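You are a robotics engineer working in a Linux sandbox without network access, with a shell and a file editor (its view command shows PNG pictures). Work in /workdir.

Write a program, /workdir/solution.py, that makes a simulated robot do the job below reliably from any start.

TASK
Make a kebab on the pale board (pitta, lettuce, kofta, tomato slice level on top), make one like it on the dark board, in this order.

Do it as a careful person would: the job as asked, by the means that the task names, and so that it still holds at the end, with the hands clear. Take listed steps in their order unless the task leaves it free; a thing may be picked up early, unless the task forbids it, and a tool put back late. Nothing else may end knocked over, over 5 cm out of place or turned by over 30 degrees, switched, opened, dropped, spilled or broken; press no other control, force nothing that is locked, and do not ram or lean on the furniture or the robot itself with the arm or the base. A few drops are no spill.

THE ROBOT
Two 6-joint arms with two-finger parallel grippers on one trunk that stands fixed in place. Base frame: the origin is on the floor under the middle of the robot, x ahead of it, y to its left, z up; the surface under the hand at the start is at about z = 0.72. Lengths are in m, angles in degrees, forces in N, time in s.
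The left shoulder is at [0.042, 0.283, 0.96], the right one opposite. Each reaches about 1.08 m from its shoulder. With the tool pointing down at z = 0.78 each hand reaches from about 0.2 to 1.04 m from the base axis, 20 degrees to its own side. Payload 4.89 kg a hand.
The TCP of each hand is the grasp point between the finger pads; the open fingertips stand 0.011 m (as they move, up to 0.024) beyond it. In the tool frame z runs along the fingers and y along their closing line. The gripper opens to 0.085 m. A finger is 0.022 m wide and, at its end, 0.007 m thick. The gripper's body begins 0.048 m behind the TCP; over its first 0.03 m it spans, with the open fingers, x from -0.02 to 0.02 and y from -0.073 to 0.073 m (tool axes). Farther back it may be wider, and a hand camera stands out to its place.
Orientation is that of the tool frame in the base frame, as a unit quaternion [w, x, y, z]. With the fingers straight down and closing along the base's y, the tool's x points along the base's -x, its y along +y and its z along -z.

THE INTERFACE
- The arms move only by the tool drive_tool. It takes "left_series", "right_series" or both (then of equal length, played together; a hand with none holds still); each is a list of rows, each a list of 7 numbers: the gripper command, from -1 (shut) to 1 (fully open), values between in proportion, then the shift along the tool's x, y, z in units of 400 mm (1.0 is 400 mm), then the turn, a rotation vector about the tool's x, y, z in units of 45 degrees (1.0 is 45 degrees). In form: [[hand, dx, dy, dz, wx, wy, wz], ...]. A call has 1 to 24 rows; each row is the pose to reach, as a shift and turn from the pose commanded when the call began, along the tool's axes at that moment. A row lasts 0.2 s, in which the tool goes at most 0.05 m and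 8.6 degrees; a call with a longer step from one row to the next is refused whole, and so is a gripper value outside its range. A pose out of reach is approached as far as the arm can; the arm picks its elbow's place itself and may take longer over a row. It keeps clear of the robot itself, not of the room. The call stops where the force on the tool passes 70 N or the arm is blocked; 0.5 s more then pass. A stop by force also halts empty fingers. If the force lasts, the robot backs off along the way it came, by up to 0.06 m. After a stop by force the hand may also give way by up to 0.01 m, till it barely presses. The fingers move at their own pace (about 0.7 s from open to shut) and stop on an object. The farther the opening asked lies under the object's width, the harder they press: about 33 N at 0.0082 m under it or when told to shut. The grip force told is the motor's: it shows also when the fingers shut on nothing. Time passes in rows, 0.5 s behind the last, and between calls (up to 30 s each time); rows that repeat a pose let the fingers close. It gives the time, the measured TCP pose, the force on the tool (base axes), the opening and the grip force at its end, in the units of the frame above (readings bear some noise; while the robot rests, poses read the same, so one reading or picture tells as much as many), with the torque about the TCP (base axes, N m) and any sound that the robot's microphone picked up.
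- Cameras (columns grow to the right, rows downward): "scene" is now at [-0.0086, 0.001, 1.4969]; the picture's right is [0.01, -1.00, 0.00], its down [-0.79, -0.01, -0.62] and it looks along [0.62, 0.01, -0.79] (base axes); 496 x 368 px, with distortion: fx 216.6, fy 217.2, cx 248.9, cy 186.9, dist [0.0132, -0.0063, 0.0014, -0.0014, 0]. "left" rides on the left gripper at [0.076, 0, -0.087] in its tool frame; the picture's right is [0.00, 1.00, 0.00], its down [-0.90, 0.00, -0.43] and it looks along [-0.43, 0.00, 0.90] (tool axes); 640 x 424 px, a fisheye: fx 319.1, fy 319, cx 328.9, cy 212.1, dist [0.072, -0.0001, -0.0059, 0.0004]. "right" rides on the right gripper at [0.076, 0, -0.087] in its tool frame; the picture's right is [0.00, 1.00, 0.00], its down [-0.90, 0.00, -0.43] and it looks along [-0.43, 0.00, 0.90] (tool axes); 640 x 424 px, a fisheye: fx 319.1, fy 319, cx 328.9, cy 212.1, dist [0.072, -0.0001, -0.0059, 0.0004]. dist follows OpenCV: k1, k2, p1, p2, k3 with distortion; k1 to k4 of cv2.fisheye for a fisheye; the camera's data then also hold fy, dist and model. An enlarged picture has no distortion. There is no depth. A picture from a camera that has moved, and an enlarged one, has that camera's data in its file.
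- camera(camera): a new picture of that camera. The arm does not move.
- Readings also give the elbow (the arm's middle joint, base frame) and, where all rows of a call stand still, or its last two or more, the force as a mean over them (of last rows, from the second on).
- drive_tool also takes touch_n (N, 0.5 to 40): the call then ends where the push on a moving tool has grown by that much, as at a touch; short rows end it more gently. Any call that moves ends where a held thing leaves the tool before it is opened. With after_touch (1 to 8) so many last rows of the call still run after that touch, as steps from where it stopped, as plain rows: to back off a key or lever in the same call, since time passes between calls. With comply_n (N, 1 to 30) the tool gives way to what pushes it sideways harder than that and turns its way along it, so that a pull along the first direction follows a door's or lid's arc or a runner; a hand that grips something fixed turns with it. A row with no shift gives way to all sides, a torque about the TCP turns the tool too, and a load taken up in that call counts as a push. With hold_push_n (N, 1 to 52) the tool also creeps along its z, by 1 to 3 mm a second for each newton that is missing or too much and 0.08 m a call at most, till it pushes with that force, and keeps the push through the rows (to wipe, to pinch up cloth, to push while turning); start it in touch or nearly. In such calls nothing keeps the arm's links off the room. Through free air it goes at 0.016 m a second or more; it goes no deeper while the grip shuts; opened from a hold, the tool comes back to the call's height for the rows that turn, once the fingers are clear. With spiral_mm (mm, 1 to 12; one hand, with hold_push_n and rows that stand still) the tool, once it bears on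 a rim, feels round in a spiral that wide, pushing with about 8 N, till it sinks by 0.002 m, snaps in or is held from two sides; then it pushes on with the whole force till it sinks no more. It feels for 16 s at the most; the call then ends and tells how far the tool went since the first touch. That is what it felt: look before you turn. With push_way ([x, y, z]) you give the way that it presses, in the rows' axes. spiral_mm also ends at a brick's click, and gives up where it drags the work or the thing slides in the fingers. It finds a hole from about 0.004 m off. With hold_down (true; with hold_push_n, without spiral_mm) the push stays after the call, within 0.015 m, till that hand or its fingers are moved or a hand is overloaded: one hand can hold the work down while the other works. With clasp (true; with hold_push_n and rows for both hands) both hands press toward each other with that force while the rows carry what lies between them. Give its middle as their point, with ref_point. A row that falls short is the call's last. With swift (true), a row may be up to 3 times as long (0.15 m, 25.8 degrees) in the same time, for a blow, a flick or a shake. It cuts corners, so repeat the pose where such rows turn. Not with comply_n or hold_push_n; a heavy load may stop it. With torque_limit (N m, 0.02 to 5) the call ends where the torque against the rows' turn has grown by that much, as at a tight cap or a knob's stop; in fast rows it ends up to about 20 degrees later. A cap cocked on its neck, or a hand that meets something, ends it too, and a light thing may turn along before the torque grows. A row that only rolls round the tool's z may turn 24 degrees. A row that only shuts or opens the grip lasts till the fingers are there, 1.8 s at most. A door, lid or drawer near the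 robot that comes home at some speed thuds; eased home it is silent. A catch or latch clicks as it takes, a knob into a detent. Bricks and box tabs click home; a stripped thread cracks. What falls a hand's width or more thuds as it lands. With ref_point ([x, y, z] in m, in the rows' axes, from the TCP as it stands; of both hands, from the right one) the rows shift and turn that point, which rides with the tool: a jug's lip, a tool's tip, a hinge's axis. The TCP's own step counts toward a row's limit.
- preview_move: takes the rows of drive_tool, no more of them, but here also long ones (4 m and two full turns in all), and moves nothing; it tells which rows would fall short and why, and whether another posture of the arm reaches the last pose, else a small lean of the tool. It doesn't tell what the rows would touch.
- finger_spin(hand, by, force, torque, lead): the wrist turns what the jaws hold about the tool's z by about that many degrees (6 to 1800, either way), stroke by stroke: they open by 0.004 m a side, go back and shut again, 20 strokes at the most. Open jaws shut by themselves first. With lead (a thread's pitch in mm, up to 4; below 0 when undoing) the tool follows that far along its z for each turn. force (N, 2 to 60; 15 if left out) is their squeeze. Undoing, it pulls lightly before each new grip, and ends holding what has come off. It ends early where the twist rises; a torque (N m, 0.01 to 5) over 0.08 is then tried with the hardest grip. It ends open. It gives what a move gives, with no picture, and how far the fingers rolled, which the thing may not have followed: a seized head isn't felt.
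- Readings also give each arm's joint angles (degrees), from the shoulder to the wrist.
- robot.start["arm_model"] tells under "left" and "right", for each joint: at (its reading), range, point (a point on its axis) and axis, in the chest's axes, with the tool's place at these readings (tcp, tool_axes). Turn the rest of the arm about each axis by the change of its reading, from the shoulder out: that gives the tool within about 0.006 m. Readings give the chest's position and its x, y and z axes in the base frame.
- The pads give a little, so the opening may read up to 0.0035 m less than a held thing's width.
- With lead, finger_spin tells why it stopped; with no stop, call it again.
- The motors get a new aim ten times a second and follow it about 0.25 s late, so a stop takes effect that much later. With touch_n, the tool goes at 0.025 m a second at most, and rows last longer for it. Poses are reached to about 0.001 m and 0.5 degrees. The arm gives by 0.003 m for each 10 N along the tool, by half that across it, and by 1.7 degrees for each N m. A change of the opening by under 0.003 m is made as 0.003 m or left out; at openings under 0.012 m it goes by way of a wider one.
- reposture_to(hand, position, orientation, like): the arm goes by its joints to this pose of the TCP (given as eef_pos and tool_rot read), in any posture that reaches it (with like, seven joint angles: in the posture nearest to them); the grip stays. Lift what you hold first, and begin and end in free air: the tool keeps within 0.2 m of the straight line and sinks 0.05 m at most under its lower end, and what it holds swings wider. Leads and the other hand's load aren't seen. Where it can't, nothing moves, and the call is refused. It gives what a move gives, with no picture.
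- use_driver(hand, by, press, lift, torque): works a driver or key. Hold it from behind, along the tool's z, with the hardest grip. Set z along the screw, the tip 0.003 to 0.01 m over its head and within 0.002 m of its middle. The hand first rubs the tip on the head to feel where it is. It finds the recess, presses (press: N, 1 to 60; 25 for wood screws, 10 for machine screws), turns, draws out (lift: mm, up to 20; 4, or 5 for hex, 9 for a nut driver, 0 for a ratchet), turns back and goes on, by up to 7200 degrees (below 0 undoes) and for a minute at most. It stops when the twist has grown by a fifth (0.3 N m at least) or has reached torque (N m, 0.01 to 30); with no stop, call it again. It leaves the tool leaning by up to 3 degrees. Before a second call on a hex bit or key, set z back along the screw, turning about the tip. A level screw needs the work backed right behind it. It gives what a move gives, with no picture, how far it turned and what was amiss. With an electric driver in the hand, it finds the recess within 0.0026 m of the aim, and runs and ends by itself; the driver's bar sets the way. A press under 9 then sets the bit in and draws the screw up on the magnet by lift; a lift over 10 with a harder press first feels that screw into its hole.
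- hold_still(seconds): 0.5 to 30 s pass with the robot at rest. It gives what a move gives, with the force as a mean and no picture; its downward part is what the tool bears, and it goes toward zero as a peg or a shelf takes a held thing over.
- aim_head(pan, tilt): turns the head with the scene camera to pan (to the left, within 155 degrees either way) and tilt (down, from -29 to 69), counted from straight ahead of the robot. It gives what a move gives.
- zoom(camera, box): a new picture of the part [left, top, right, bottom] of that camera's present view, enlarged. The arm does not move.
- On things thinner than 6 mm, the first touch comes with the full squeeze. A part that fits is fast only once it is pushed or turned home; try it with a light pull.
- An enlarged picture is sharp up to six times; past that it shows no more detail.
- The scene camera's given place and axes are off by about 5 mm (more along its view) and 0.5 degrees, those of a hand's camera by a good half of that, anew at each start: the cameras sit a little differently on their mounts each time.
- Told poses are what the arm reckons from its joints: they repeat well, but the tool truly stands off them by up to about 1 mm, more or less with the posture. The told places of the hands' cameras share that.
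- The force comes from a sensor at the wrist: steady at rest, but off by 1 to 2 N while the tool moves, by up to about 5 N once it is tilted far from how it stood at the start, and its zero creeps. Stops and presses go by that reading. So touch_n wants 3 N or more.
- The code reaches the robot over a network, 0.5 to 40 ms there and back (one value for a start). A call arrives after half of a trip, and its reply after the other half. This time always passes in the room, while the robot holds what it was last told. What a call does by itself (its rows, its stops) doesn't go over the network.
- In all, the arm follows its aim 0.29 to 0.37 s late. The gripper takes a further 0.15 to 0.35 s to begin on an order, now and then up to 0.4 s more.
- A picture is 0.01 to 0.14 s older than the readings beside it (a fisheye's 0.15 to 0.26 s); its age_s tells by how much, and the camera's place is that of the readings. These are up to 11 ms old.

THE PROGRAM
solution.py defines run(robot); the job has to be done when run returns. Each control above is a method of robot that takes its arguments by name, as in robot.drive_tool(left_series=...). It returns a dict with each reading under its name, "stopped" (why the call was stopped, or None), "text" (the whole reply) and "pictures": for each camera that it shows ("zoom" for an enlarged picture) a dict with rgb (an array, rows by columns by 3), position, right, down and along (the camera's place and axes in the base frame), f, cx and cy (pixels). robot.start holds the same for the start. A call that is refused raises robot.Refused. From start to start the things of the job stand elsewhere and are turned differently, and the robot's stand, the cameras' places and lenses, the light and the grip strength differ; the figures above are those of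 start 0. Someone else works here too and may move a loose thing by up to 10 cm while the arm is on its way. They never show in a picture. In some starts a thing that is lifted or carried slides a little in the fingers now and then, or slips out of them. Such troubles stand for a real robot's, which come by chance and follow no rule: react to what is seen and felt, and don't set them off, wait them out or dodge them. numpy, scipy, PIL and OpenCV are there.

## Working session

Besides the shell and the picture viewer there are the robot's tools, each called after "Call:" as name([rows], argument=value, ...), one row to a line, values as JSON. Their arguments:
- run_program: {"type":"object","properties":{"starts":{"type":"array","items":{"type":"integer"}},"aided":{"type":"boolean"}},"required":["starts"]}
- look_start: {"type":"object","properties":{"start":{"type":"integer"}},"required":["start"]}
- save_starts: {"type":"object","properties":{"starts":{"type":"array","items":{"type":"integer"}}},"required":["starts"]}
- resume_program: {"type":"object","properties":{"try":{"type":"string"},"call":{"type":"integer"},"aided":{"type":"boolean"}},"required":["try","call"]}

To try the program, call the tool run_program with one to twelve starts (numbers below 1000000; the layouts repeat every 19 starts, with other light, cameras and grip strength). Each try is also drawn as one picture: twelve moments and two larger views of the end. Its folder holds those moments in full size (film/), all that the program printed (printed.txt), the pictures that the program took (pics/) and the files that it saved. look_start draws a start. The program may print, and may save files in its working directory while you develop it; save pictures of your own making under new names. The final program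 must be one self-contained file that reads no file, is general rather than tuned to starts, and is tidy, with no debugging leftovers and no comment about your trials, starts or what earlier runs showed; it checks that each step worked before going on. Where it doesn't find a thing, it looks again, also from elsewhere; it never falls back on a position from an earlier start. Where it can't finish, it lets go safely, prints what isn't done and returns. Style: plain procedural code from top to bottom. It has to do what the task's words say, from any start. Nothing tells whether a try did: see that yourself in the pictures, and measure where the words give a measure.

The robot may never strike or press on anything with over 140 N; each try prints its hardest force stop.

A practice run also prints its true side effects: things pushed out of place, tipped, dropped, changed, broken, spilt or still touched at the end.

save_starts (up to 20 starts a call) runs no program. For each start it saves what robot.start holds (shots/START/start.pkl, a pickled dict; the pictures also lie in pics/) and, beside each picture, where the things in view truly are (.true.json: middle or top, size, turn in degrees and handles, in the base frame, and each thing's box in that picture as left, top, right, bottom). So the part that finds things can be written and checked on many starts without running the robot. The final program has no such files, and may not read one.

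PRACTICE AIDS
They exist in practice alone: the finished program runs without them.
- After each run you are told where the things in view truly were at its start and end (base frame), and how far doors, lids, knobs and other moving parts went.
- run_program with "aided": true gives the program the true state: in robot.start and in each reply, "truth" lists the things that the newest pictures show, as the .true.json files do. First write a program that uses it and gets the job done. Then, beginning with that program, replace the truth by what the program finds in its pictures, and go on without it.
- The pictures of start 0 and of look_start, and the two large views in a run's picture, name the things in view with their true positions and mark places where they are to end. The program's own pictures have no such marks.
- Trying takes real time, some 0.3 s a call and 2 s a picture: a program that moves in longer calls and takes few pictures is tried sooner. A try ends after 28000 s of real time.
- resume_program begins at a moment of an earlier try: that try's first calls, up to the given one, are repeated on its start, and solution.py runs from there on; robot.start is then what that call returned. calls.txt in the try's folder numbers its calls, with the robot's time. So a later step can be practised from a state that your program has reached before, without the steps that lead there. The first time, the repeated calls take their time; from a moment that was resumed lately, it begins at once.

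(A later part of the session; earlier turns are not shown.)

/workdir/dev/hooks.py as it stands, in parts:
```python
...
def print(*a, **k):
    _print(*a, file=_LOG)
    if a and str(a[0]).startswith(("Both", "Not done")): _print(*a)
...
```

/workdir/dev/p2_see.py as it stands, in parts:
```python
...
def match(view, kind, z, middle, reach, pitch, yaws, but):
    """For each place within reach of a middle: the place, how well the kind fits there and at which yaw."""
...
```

View /tmp/a.png

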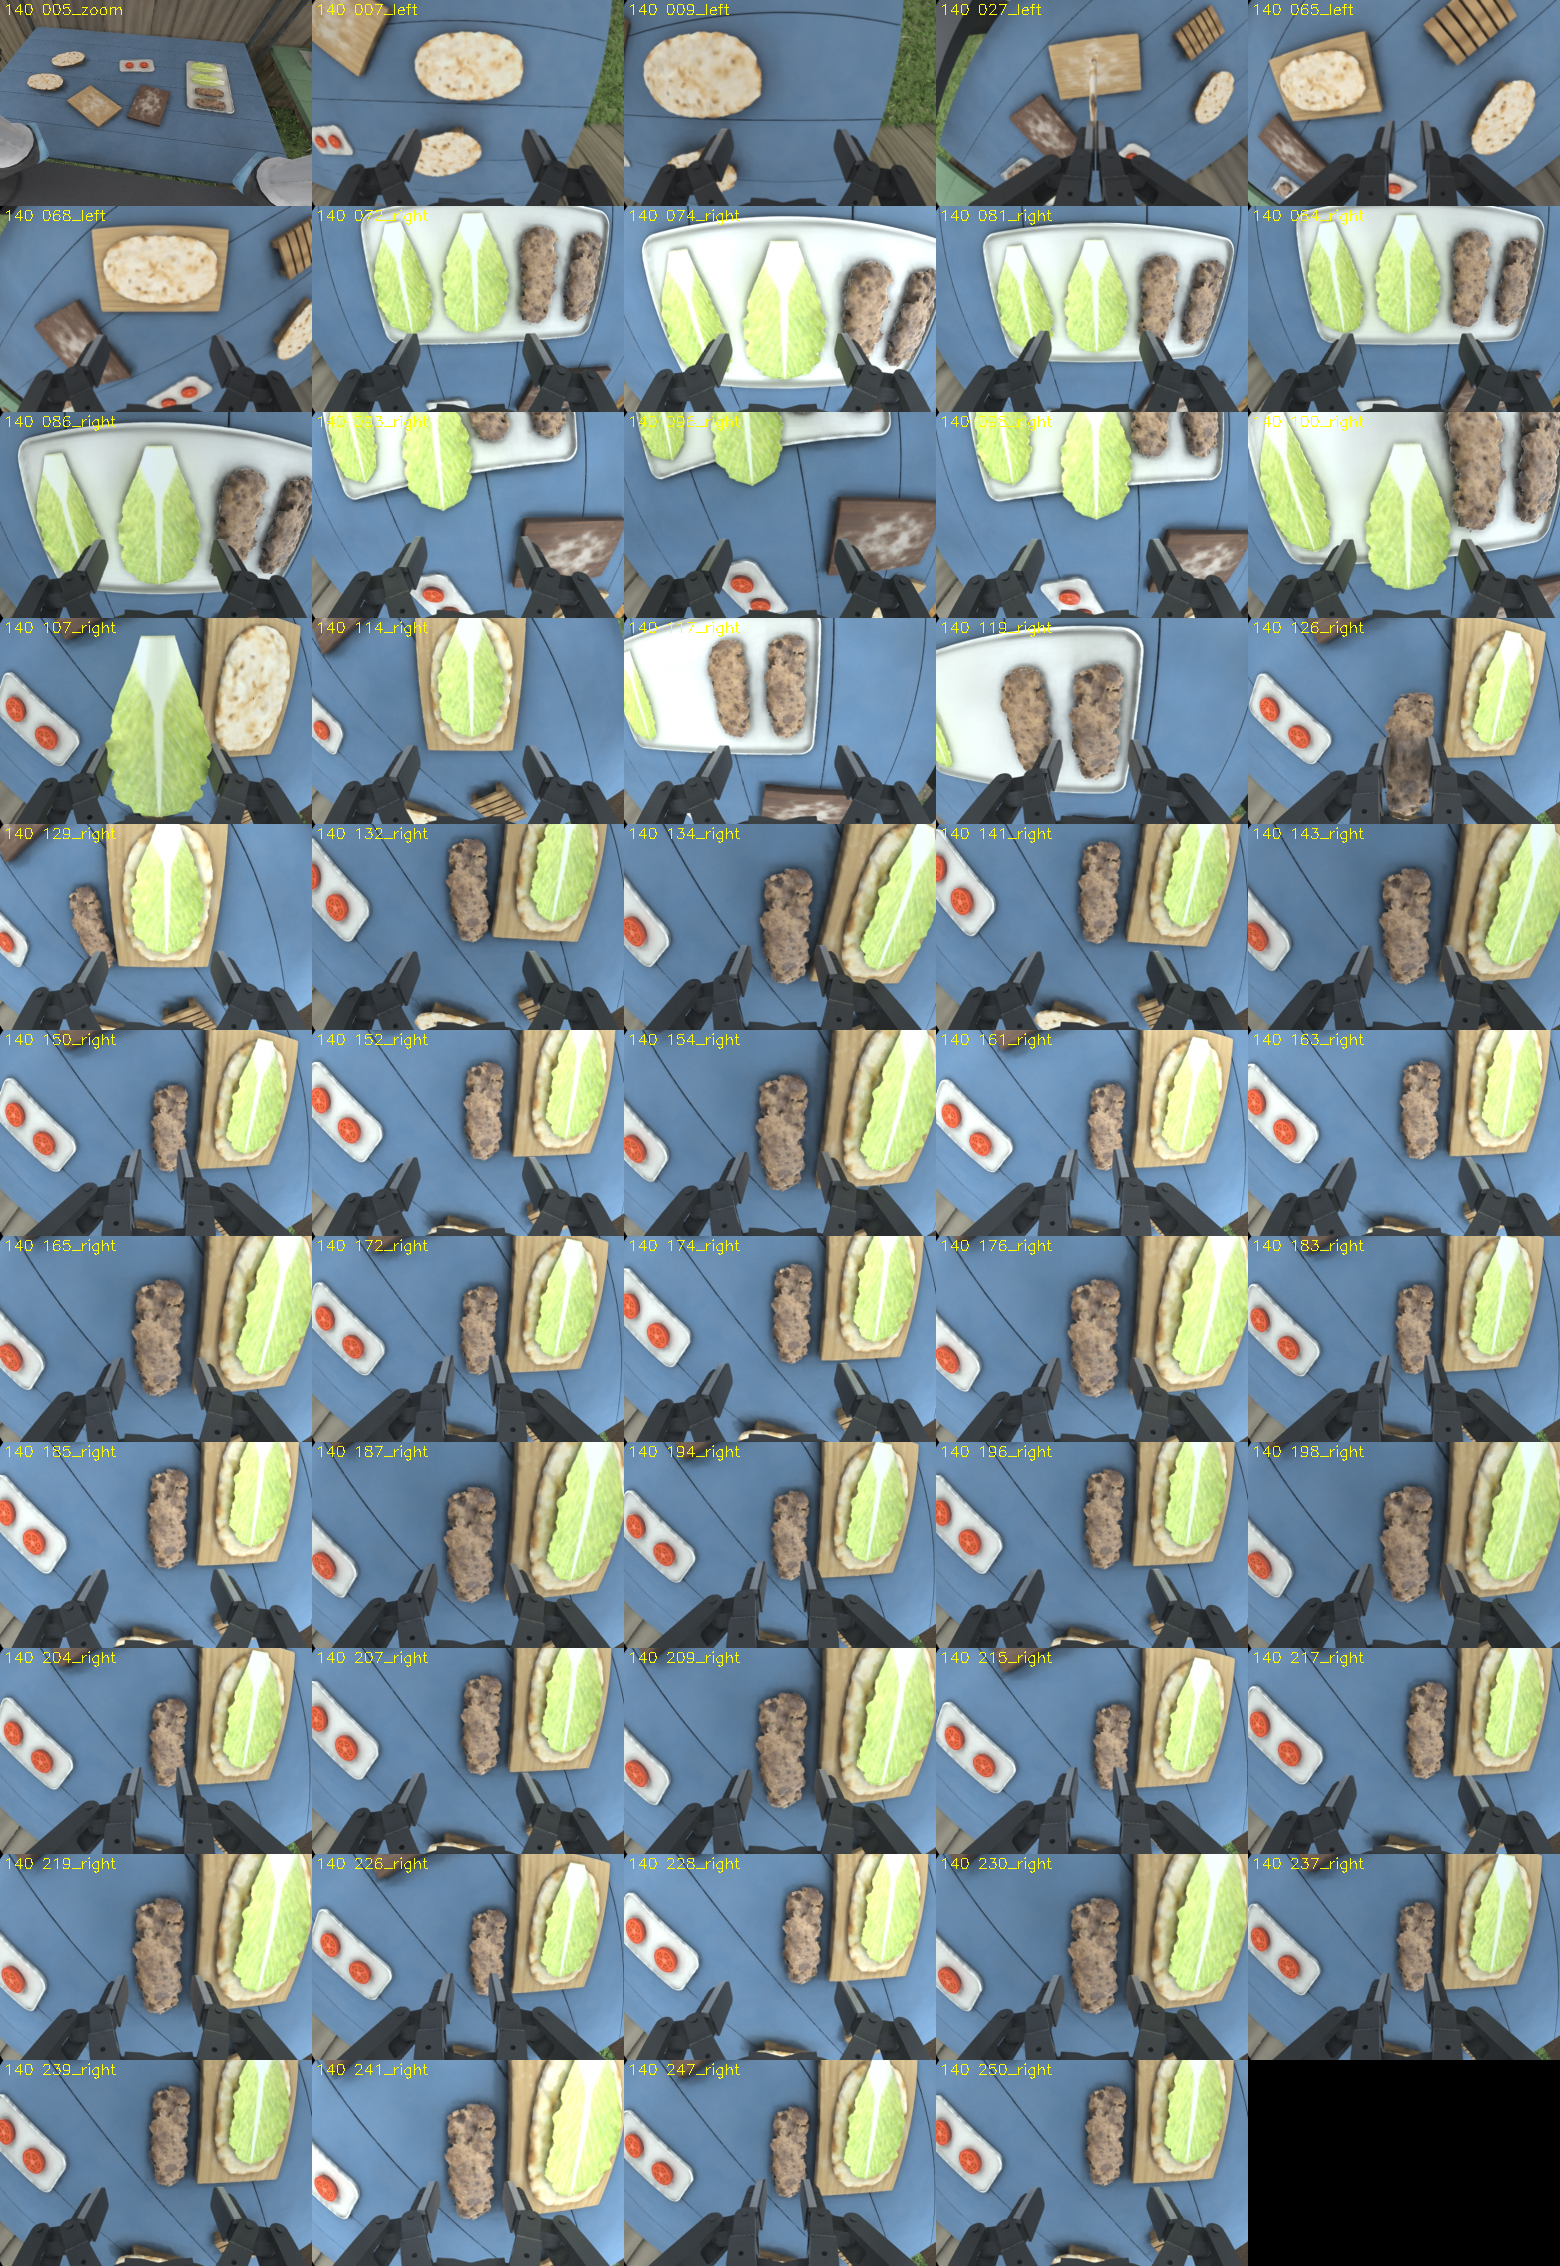

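View /tmp/b.png

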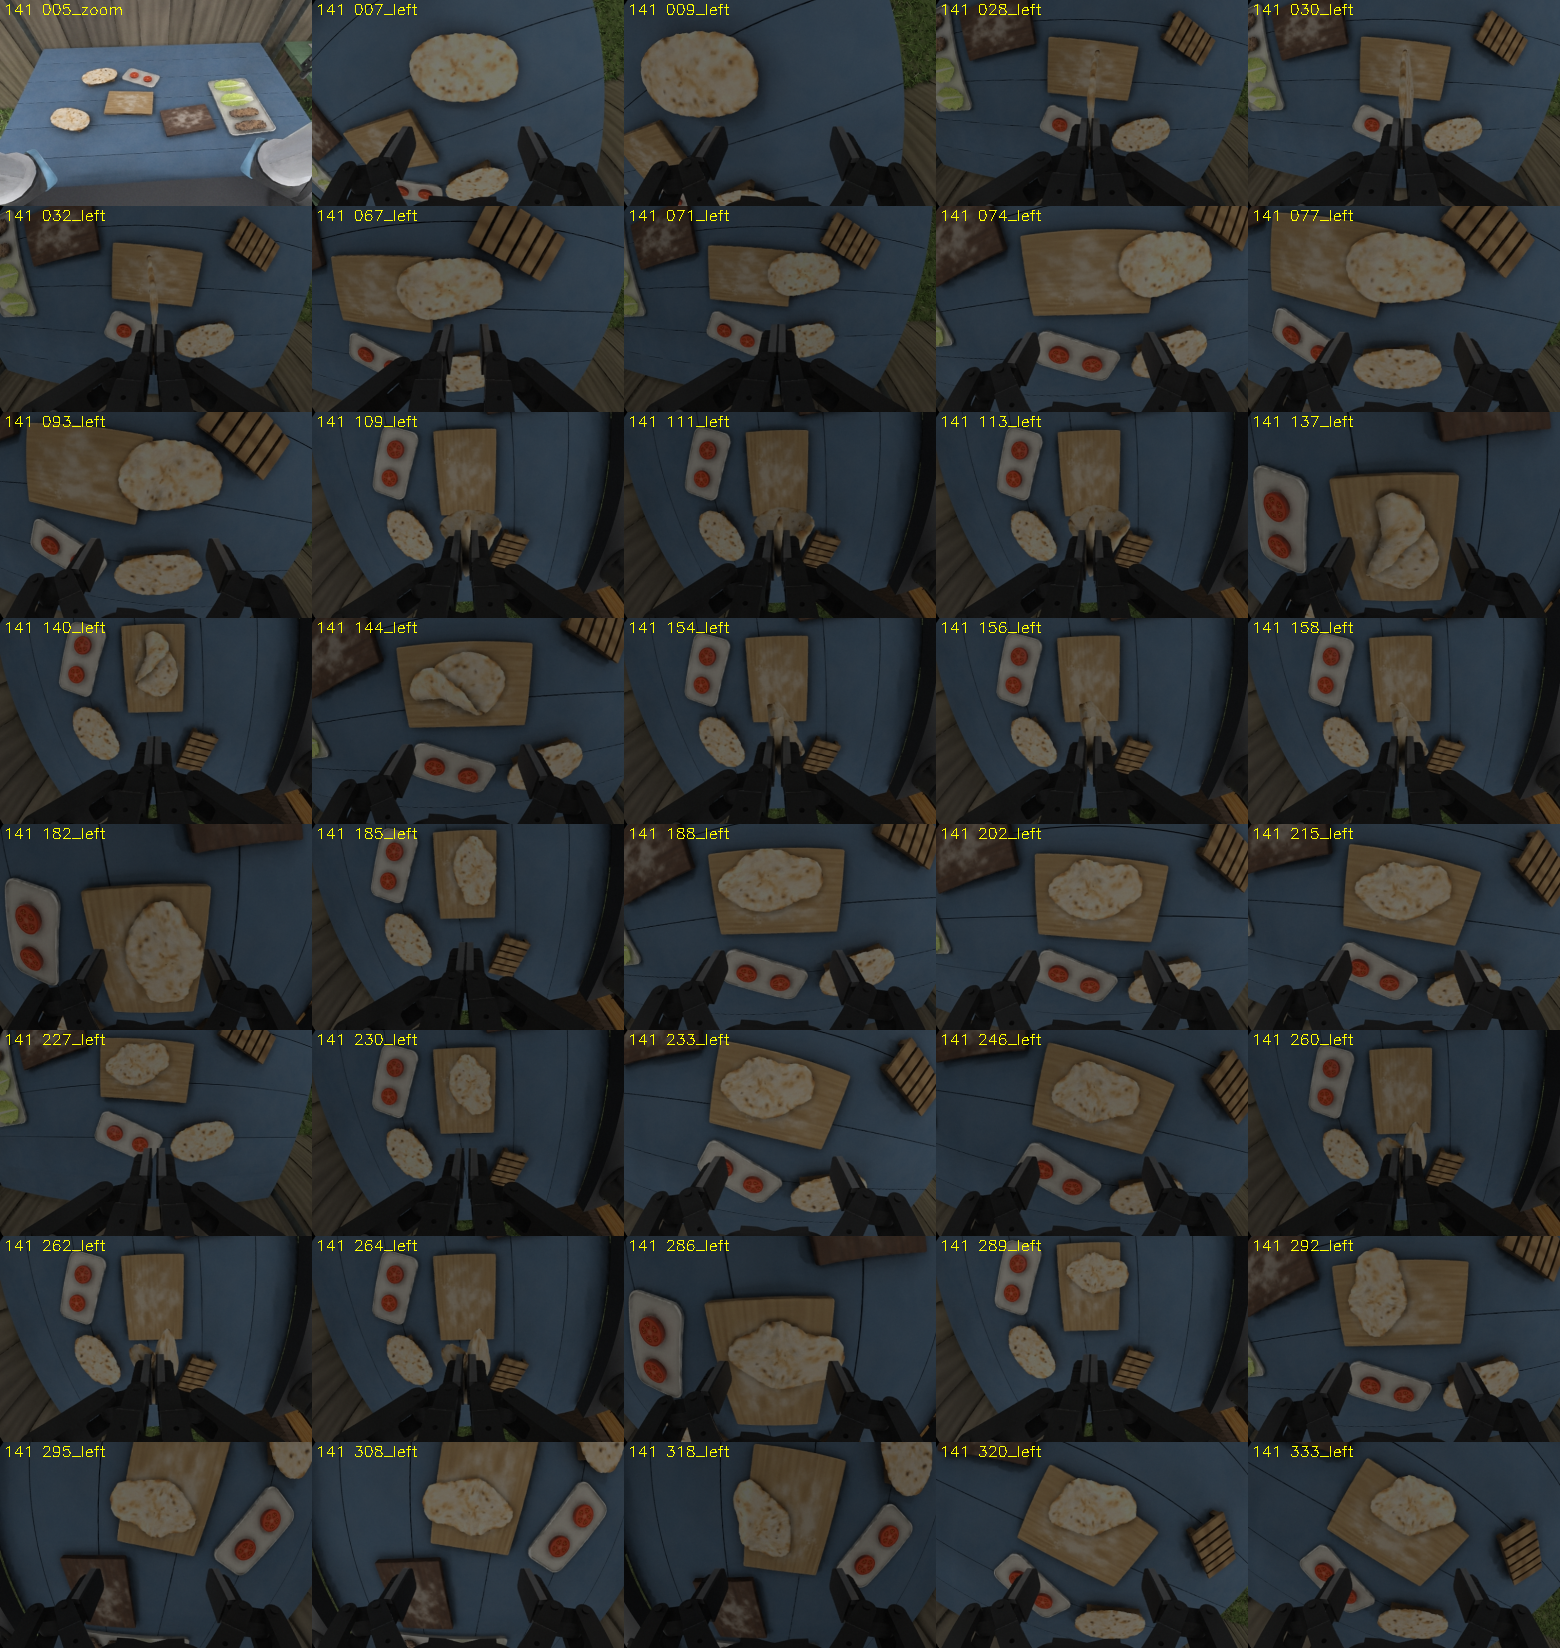

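View /tmp/c.png

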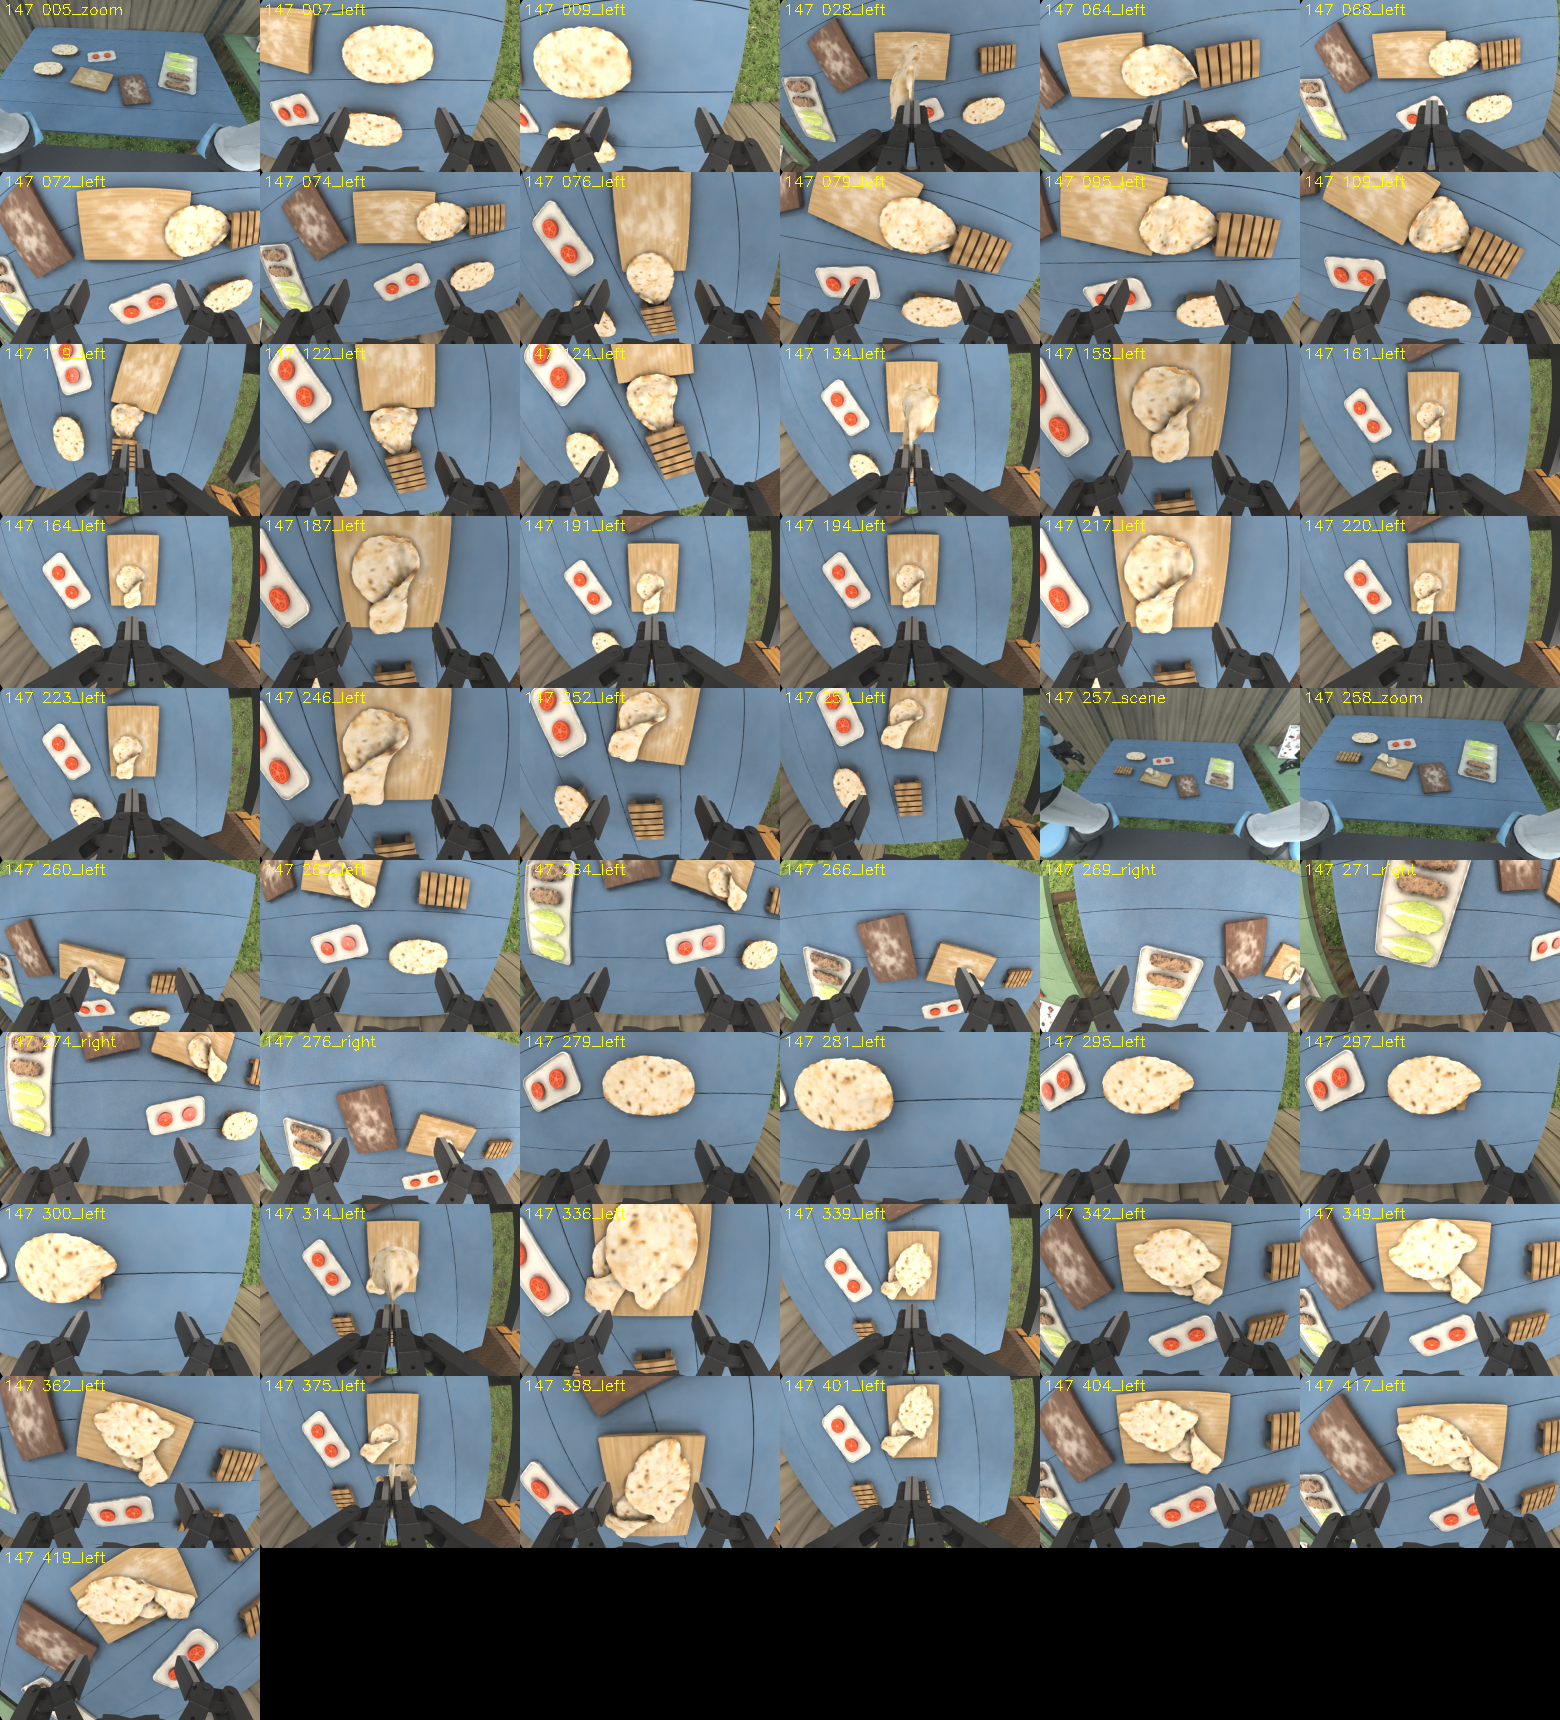

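```bash
cd /workdir/dev; ls -t | head -70 | tr '\n' ' '; echo; cat hooks.py; cat e43.py; cat sm.py
```

```text
allp.py e43.py log.txt hv.py iv.py drop2.py v11 p2_see.py bq2.py kv3.py kv2.py kv.py bq.py drop.py kd.py v10 vp.py p4_task.py x.py e42.py fin.py v9 p1_head.py e41.py po.py e40.py p3_move.py va.py hz.py v8 e38.py e36.py rimtest2.py t1.py e39.py cl2.py cl.py t2.py rimtest.py fl.py ro.py sm.py v7 bf.py hooks.py vr.py e37.py kf.py mv.py gq.py pp.py e35.py fr.py e34.py e31.py e33.py v6 e32.py e30.py xl2.py e29.py v5 e28.py e27.py bt.py e26.py top.py e25.py plib.py rg.sh 


# ================= development hooks =================
import time as _time, pickle as _pickle
_D = {"truth": [], "n": 0, "t": 0}
_K = {'warm pitta': 'pitta', 'cos lettuce leaf': 'lettuce', 'lamb kofta': 'kofta', 'tomato slice': 'tomato'}
np.set_printoptions(precision=4, suppress=True, linewidth=200)
_print = print
_LOG = open("log.txt", "w", buffering=1)
def print(*a, **k):
    _print(*a, file=_LOG)
    if a and str(a[0]).startswith(("Both", "Not done")): _print(*a)
def _note(r):
    T = r.get("truth")
    if isinstance(T, dict): T = T.get("things")
    if not T: return
    _D["now"] = T
    old = _D["truth"]
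    for t in T:
        same = [o for o in old if o["name"] == t["name"]]
        o = min(same, key=lambda o: distance(o["centre"], t["centre"])) if same else None
        if o is None or distance(o["centre"], t["centre"]) > 0.004:
            print(f"      TRUTH t={r.get('t')} {t['name']} {t['centre']} yaw {t.get('yaw')} tilt {t.get('tilt')} top {t.get('top_z')}" + (f" corners {t['corners']}" if 'corners' in t and o else ""))
            old.append(t)
class _Robot:
    def __init__(s, robot): s._r = robot; s.start = robot.start; s.Refused = robot.Refused
    def __getattr__(s, name):
        def call(**kw):
            r = getattr(s._r, name)(**kw); _D["n"] += 1; _D["t"] = r.get("t", _D["t"])
            if name == "drive_tool":
                h = "left" if "left_series" in kw else "right"
                print(f"  #{_D['n']} t={r['t']} {h[0]} rows {len(kw[h+'_series'])} p {r[h+'_eef_pos']} F {r[h+'_force']} w {r[h+'_width']} gf {r[h+'_grip_force']}", {k: v for k, v in kw.items() if 'series' not in k} or "", "STOP " + r["stopped"][:110] if r["stopped"] else "", "SOUND " + str(r.get("sound")) if r.get("sound") else "")
            elif name == "preview_move":
                _D["n"] += 0
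                if "would fall short" in r["text"]: print(f"  #{_D['n']} preview", r["text"][:160].replace("\n", " "))
            else:
                print(f"  #{_D['n']} t={r.get('t')} {name} {kw}")
            _note(r)
            return r
        return call
def _wrap(name, show=None):
    f = globals()[name]
    def g(*a, **k):
        r = f(*a, **k)
        print(f" {name}:", show(a, r) if show else r)
        return r
    globals()[name] = g
def _thing(a, r):
    if r and "rim" in r: return f"HEAP {r['xy']} area {r['area']:.4f}"
    if r is None: return "None"
    s = f"{r['kind']} {r['xy']} yaw {r['yaw']:.0f} z {r['z']:.4f} fit {r['fit']:.2f}"
    T = [t for t in _D.get("now", []) if _K.get(t["name"], t["name"]) == r["kind"]]
    if T:
        t = min(T, key=lambda t: distance(t["centre"][:2], r["xy"]))
        s += f" | err {((r['xy'] - t['centre'][:2]) * 1000).round(1)} true z {t['centre'][2]} yaw {t.get('yaw')}"
    return s
_wrap("choose_grip", lambda a, r: {k: np.round(v, 3).tolist() for k, v in r.items() if k != "pads"})
_classify = classify
def classify(picture, mask=1):
    _D["k"] = _D.get("k", 0) + 1
    _pickle.dump({"picture": {k: v for k, v in picture.items() if k != "rgb"}, "png": cv2.imencode(".png", picture["rgb"])[1], "mask": None if np.isscalar(mask) else np.packbits(mask), "truth": _D.get("now"), "n": _D["n"]}, open(f"view{_D['n']:03d}.pkl", "wb"))
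    return _classify(picture, mask)
for _n in ("spot", "inspect", "search", "pick_filling", "slid"): _wrap(_n, _thing)
for _n in ("measure_rim", "find_overhang", "plan_drape", "choose_hand", "lies_right", "add_layer", "mount_error", "scoop_pitta", "gather_pitta", "hold_down", "leave_pitta", "bread_on_fingers", "slide_pitta"): _wrap(_n)
_wrap("follow_stack", lambda a, r: f"{r} " + _thing(a, a[2][-1]))
_wrap("survey", lambda a, r: "\n   ".join([""] + [_thing(a, t) for v in [*a[0]["stock"].values(), *a[0]["stacks"].values()] for t in v]))
_run = run
def run(robot):
    _note(robot.start); t0 = _time.time()
    _run(_Robot(robot)); print("real", t0, _time.time() - t0, "robot", _D["t"])
_wrap("choose_gather", lambda a, r: r and f"{r['rim']} az {r['azimuth']:.0f}")
_wrap("squeeze"); _wrap("lift_pitta"); _wrap("approach_stack", lambda a, r: r is not None)
_wrap("free_way")

LIGHT_PINCHES = (0.0044,); PITTA_FORCE = 0.3; STICKING_FORCE = 99
def make_kebabs(cell):
    survey(cell)
    for k, (board, L) in enumerate(zip(BOARDS, (45, 0))):
        stack = cell["stacks"][board]; thing = cell["stock"]["pitta"].pop(0)
        hand = choose_hand(cell, thing, stack[-1]); thing = inspect(cell, hand, thing)
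        grip = thing and thing["z"] == TRIVET_Z and find_overhang(cell, hand, thing, stack[0])
        if not grip or not scoop_pitta(cell, hand, grip): _print("no grip"); continue
        out = [f"L{L} lean {grip['lean']:.0f} w {cell['reading'][hand + '_width']} gf {cell['reading'][hand + '_grip_force']} :"]
        start = cell["pose"][hand]; lean = np.sign(start[4]) * L
        forward = np.array([*heading(grip["azimuth"]), 0, 0, 0, 0])
        arc = []
        for cos, sin in heading(np.arange(15, 76, 15)).T:
            p = raised(start + 0.135 * (1 - cos) * forward, 0.15 * sin); p[4] = lean + cos * (start[4] - lean); arc.append(p)
        hang = upright(within_reach(cell, hand, start[:2] + 0.09 * forward[:2], HANG_Z), HANG_Z, start[3], start[5]); hang[4] = lean
        drive(cell, hand, arc + [hang], step=0.03); out.append(cell["reading"][hand + "_grip_force"])
        away = hang.copy(); away[:2] = (0.55, 0.0) if k == 0 else (0.55, 0.2)
        for n in range(8):
            drive(cell, hand, [away + (0.12 * (n % 2), -0.12 * (n % 2), 0, 0, 0, 0)], step=0.035)
            cell["reading"] = cell["robot"].hold_still(seconds=1.5); out.append(cell["reading"][hand + "_grip_force"])
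        look(cell, hand); out.append(f"top {max([t['top_z'] for t in _D['now'] if t['name'] == 'warm pitta'], default=0)} F {cell['reading'][hand + '_force'][2]}")
        _print(*out)
        set_opening(cell, hand, 0.03)
    return None
import re,glob,sys,os
for d in sorted(glob.glob('/workdir/runs/'+sys.argv[1]),key=lambda d:(d.split('_start')[0],int(d.split('start')[-1]))):
    L=open(d+'/log.txt').read().split('\n'); out=[]; cur=''; gf=w=None; n=0; prev=''
    for l in L:
        m=re.match(r'\s+#(\d+) t=([\d.]+) ([lr]) rows.* w ([\d.]+) gf ([\d.]+)',l)
        if m:
            n=m[1]; w,gf=m[4],m[5]
            if 'held thing left' in l: cur+=f' LOST#{n}'
            elif 'STOP' in l and 'force on the tool changed' not in l: cur+=f' STOP#{n}'
            if 'SOUND' in l: cur+=f' SOUND#{n}'
        elif l.startswith(' squeeze:'): cur+=f" {gf}N" if 'True' in l else f' nogrip#{n}'
        elif l.startswith((' scoop_pitta: False',' gather_pitta: False',' pick_filling: None')): cur+=f' miss#{n}'
        elif l.startswith(' gather_pitta: True'): cur+='(gather)'
        elif l.startswith(' inspect: HEAP'): cur+=f' heap#{n}'
        elif l.startswith(' inspect: None'): cur+=f' gone#{n}'
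        elif l.startswith(' search:'): cur+=' search'+('0' if l.endswith('search: None') else '')
        elif l.startswith(' find_overhang: None'): cur+=' noover'
        elif l.startswith(' follow_stack: False'): cur+=f' nostack#{n}'
        elif l.startswith(' slid:') and 'None' not in l: cur+=' slid'
        elif l.startswith(' bread_on_fingers'): cur+=f' CLING#{n}' if 'True' in l else f' unsure#{n}'
        elif l.startswith(' hold_down: False'): cur+=' nopin'
        elif l.startswith(' strand_seen: True'): cur+=f' strand#{n}'
        elif l.startswith('=== '): cur+=' <'+l[12:]+'>'
        elif l.startswith(' free_way'): cur+=' drag'
        elif l.startswith(' slide_pitta'): cur+=' slide'
        elif l.startswith(' lift_pitta: False'): cur+=f' liftfail#{n}'
        elif l.startswith(' approach_stack: False'): cur+=f' carryfail#{n}'
        elif l.startswith(' add_layer'): out.append(cur.strip()); cur=''
        elif l.startswith(('Not done','Traceback')): cur+=' '+l[:60]
        elif l.startswith('real'): cur+=' t='+l.split()[-1]
    print(d[14:],' | '.join(out+[cur.strip()]))
```

```bash
cd /workdir/runs; sed -n 8,66p 104_start141/calls.txt | tr '\n' ';'; echo; sed -n 8,64p 104_start147/calls.txt | tr '\n' ';'; echo;  sed -n 104,150p 104_start140/calls.txt | tr '\n' ';'; ls 104_start141/film
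```

```text
8 9.7 s camera;9 9.8 s preview_move;10 12.5 s drive_tool;11 16.1 s drive_tool;12 17.6 s drive_tool;13 19.0 s drive_tool;14 24.6 s drive_tool;15 25.9 s drive_tool;16 31.5 s drive_tool;17 32.8 s drive_tool;18 34.0 s drive_tool;19 37.4 s drive_tool;20 37.5 s preview_move;21 39.6 s drive_tool;22 39.6 s camera;23 40.6 s drive_tool;24 40.6 s camera;25 41.5 s drive_tool;26 41.5 s camera;27 41.6 s preview_move;28 43.9 s drive_tool;29 48.7 s drive_tool;30 48.7 s preview_move;31 53.6 s drive_tool;32 54.8 s drive_tool;33 58.1 s drive_tool;34 58.9 s drive_tool;35 60.4 s drive_tool;36 62.8 s drive_tool;37 64.3 s drive_tool;38 65.5 s drive_tool;39 66.5 s drive_tool;40 67.8 s drive_tool;41 69.0 s drive_tool;42 70.0 s drive_tool;43 71.3 s drive_tool;44 72.5 s drive_tool;45 73.6 s drive_tool;46 74.8 s drive_tool;47 76.0 s drive_tool;48 77.1 s drive_tool;49 78.3 s drive_tool;50 79.7 s drive_tool;51 84.8 s drive_tool;52 86.0 s drive_tool;53 87.8 s drive_tool;54 87.9 s camera;55 89.3 s drive_tool;56 92.1 s drive_tool;57 92.1 s camera;58 93.4 s drive_tool;59 95.7 s drive_tool;60 95.7 s camera;61 97.3 s drive_tool;62 97.3 s camera;63 97.5 s preview_move;64 100.8 s drive_tool;65 104.2 s drive_tool;66 126.1 s drive_tool;
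8 10.3 s camera;9 10.4 s preview_move;10 12.9 s drive_tool;11 16.5 s drive_tool;12 18.0 s drive_tool;13 19.5 s drive_tool;14 25.1 s drive_tool;15 26.4 s drive_tool;16 27.7 s drive_tool;17 28.9 s drive_tool;18 30.4 s drive_tool;19 33.8 s drive_tool;20 33.9 s preview_move;21 36.1 s drive_tool;22 36.2 s camera;23 36.3 s preview_move;24 38.6 s drive_tool;25 43.4 s drive_tool;26 43.5 s preview_move;27 48.7 s drive_tool;28 49.7 s drive_tool;29 50.8 s drive_tool;30 54.1 s drive_tool;31 55.0 s drive_tool;32 56.5 s drive_tool;33 58.9 s drive_tool;34 60.4 s drive_tool;35 61.9 s drive_tool;36 62.9 s drive_tool;37 64.4 s drive_tool;38 65.6 s drive_tool;39 66.7 s drive_tool;40 68.2 s drive_tool;41 69.4 s drive_tool;42 70.5 s drive_tool;43 71.9 s drive_tool;44 73.2 s drive_tool;45 74.2 s drive_tool;46 75.5 s drive_tool;47 76.8 s drive_tool;48 82.1 s drive_tool;49 83.9 s drive_tool;50 85.7 s drive_tool;51 85.8 s camera;52 87.2 s drive_tool;53 90.1 s drive_tool;54 90.1 s camera;55 91.6 s drive_tool;56 93.3 s drive_tool;57 93.3 s camera;58 94.8 s drive_tool;59 94.8 s camera;60 98.3 s drive_tool;61 98.3 s camera;62 101.1 s drive_tool;63 101.1 s camera;64 101.4 s preview_move;
104 153.0 s drive_tool;105 154.6 s drive_tool;106 154.6 s camera;107 156.1 s drive_tool;108 156.1 s camera;109 157.5 s drive_tool;110 157.5 s camera;111 158.5 s drive_tool;112 160.5 s drive_tool;113 162.2 s drive_tool;114 163.1 s drive_tool;115 165.1 s drive_tool;116 165.1 s camera;117 166.6 s drive_tool;118 166.6 s camera;119 167.6 s drive_tool;120 169.8 s drive_tool;121 170.7 s drive_tool;122 173.2 s drive_tool;123 174.5 s drive_tool;124 174.5 s camera;125 176.2 s drive_tool;126 176.2 s camera;127 177.6 s drive_tool;128 177.6 s camera;129 178.6 s drive_tool;130 180.8 s drive_tool;131 181.8 s drive_tool;132 184.3 s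 drive_tool;133 185.7 s drive_tool;134 185.7 s camera;135 187.3 s drive_tool;136 187.3 s camera;137 188.8 s drive_tool;138 188.8 s camera;139 189.8 s drive_tool;140 191.8 s drive_tool;141 192.7 s drive_tool;142 194.8 s drive_tool;143 196.0 s drive_tool;144 196.0 s camera;145 197.7 s drive_tool;146 197.7 s camera;147 199.6 s drive_tool;148 199.7 s camera;149 200.7 s drive_tool;150 202.7 s drive_tool;00_0s.png
01_18s.png
02_44s.png
03_70s.png
04_97s.png
05_142s.png
06_173s.png
07_217s.png
08_272s.png
09_338s.png
10_421s.png
11_516s.png
```

```bash
cd /workdir/dev; cat > pq.py <<'E'
import re,glob,sys
# pinch sequences of each scoop
for d in sorted(glob.glob('/workdir/runs/'+sys.argv[1]),key=lambda d:(d.split('_start')[0],int(d.split('start')[-1]))):
    try: L=open(d+'/log.txt').read().split('\n')
    except Exception: continue
    calls=[]; out=[]
    for l in L:
        m=re.match(r'\s+#(\d+) t=([\d.]+) ([lr]) rows (\d+).* w ([\d.]+) gf ([\d.]+)',l)
        if m: calls.append((int(m[1]),float(m[2]),int(m[4]),float(m[5]),float(m[6])))
        elif l.startswith(' find_overhang'): calls=[]
        elif l.startswith(' scoop_pitta'):
            s=' '.join(f"{c[3]*1000:.1f}/{c[4]:.1f}({c[1]-p[1]:.1f})" for p,c in zip(calls,calls[1:]) if c[3]<0.009)
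            out.append(s+('' if 'True' in l else ' X'))
        elif l.startswith(' bread_on_fingers') and out: out[-1]+=' CLING' if 'True' in l else ' unsure'
        elif l.startswith(' slide_pitta') and out: out[-1]+=' slide'
        elif l.startswith(' gather_pitta') and out: out[-1]+=' gather'
        elif l.startswith(' lift_pitta: False') and out: out[-1]+=' liftfail'
    if out: print(d[14:],' | '.join(out))
E
python pq.py '09[0-9]_*' | tail -90
```

```text
(no output)
```

```bash
cd /workdir/runs; for d in 10[34]_*; do echo -n "$d: "; awk '{n=$1; t=$2; if(n>=13&&n<=22) printf "%.1f ", t-p; p=t}' $d/calls.txt; echo; done
```

```text
103_start126: 1.5 5.6 1.3 5.6 1.2 1.3 3.4 0.0 2.5 0.0 
103_start127: 1.4 5.6 1.0 5.6 1.2 1.2 3.4 0.0 2.2 0.0 
103_start128: 1.5 1.2 1.3 5.6 1.3 1.6 3.5 0.0 2.3 0.0 
103_start129: 1.5 5.7 1.3 1.2 3.5 0.0 3.0 0.0 0.2 2.2 
103_start130: 1.6 1.1 1.0 5.7 1.1 1.7 3.5 0.1 2.1 0.0 
103_start131: 1.4 5.6 1.2 5.7 3.4 0.0 2.7 0.0 0.1 2.3 
103_start132: 1.4 5.6 1.2 5.6 1.2 1.2 3.5 0.0 2.2 0.0 
103_start133: 1.5 5.7 1.0 1.2 1.7 5.6 3.5 0.0 2.3 0.0 
103_start134: 1.6 1.6 5.7 1.3 5.7 1.3 5.7 3.6 0.0 0.0 
103_start135: 0.0 0.0 0.1 2.9 3.7 1.6 1.5 5.7 1.2 5.7 
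103_start136: 1.5 5.6 1.1 5.6 3.5 0.0 2.2 0.1 0.1 2.3 
103_start137: 1.5 1.1 1.3 1.3 1.5 1.3 3.5 0.0 3.7 0.0 
104_start138: 1.5 5.7 1.2 5.7 1.3 1.3 3.4 0.1 2.8 0.1 
104_start139: 1.4 1.4 1.0 5.6 3.4 0.0 1.9 0.1 0.1 2.2 
104_start140: 1.6 1.1 1.3 1.2 1.1 1.7 3.6 0.0 2.3 0.0 
104_start141: 1.4 5.6 1.3 5.6 1.3 1.2 3.4 0.1 2.1 0.0 
104_start142: 1.4 5.6 1.2 5.6 1.3 1.6 3.4 0.0 2.8 0.0 
104_start143: 1.5 1.3 1.4 5.7 3.5 0.0 2.3 0.0 0.2 2.3 
104_start144: 1.6 1.6 5.7 1.2 5.7 1.3 1.3 3.5 0.0 0.0 
104_start145: 1.5 5.7 1.2 5.7 1.2 1.7 3.4 0.1 2.8 0.0 
104_start146: 1.5 5.7 1.3 1.3 1.3 5.7 3.4 0.1 3.0 0.0 
104_start147: 1.5 5.6 1.3 1.3 1.2 1.5 3.4 0.1 2.2 0.1 
104_start148: 1.6 1.1 1.3 1.3 1.3 1.3 3.5 0.0 3.1 0.0 
104_start149: 1.5 5.6 1.0 5.6 1.3 1.2 3.4 0.0 2.0 0.0 
```

```bash
cd /workdir/runs; ls -d */ | sed 's/_start.*//' | uniq -c | tr '\n' ' '; echo; ls */log.txt | sed 's/_start.*//' | uniq -c | tr '\n' ' '; cd ../dev; python pq.py '9[0-9]_*' | tail -110
```

```text
      1 002       1 003       1 004       1 005       1 006       1 007       1 008       1 009       1 011       1 012       1 013       3 014       1 015      12 016       1 017       2 018       4 019      12 020       8 021       1 022       1 023       1 024       1 025      10 026       1 027       6 028       3 029       6 030       6 031       1 032       1 033      10 034      12 035       1 036       1 037       1 038       1 039       1 040       1 041      12 042       1 043       1 044       1 045       1 046       1 047       1 048       1 049       1 050       1 051       1 052      12 053       1 054       1 055       1 056       1 057       1 058       1 059       1 060       1 061       1 062       8 063       4 064       4 065      12 066      12 067       1 068       1 069       1 070       1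 071       1 072       1 073       1 074       1 075      12 076       1 077       1 078       1 079       1 080       1 081       1 082       1 083       1 084      12 085       1 086       1 087      12 088       1 089       1 090       1 091       1 092       1 093       1 094       1 095       1 096       1 097      12 098      12 099       8 100       6 101       8 102      12 103      12 104 
      1 017       2 018       4 019      12 020       8 021       1 022       1 023       1 024       1 025      10 026       1 027       6 028       3 029       6 030       6 031       1 032       1 033      10 034      12 035       1 036       1 037       1 038       1 039       1 040       1 041      12 042       1 043       1 044       1 045       1 046       1 047       1 048       1 049       1 050       1 051       1 052      12 053       1 054       1 055       1 056       1 057       1 058       1 059       1 060       1 061       1 062       8 063       4 064       4 065      12 066      12 067       1 068       1 069       1 070       1 071       1 072       1 073       1 074       1 075      12 076       1 077       1 078       1 079       1 080       1 081       1 082       1 083       1 084      12 085       1 086       1 087      12 088       1 089       1 090       1 091       1 092       1 093       1 094       1 095       1 096       1 097       8 100       6 101       8 102 
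```

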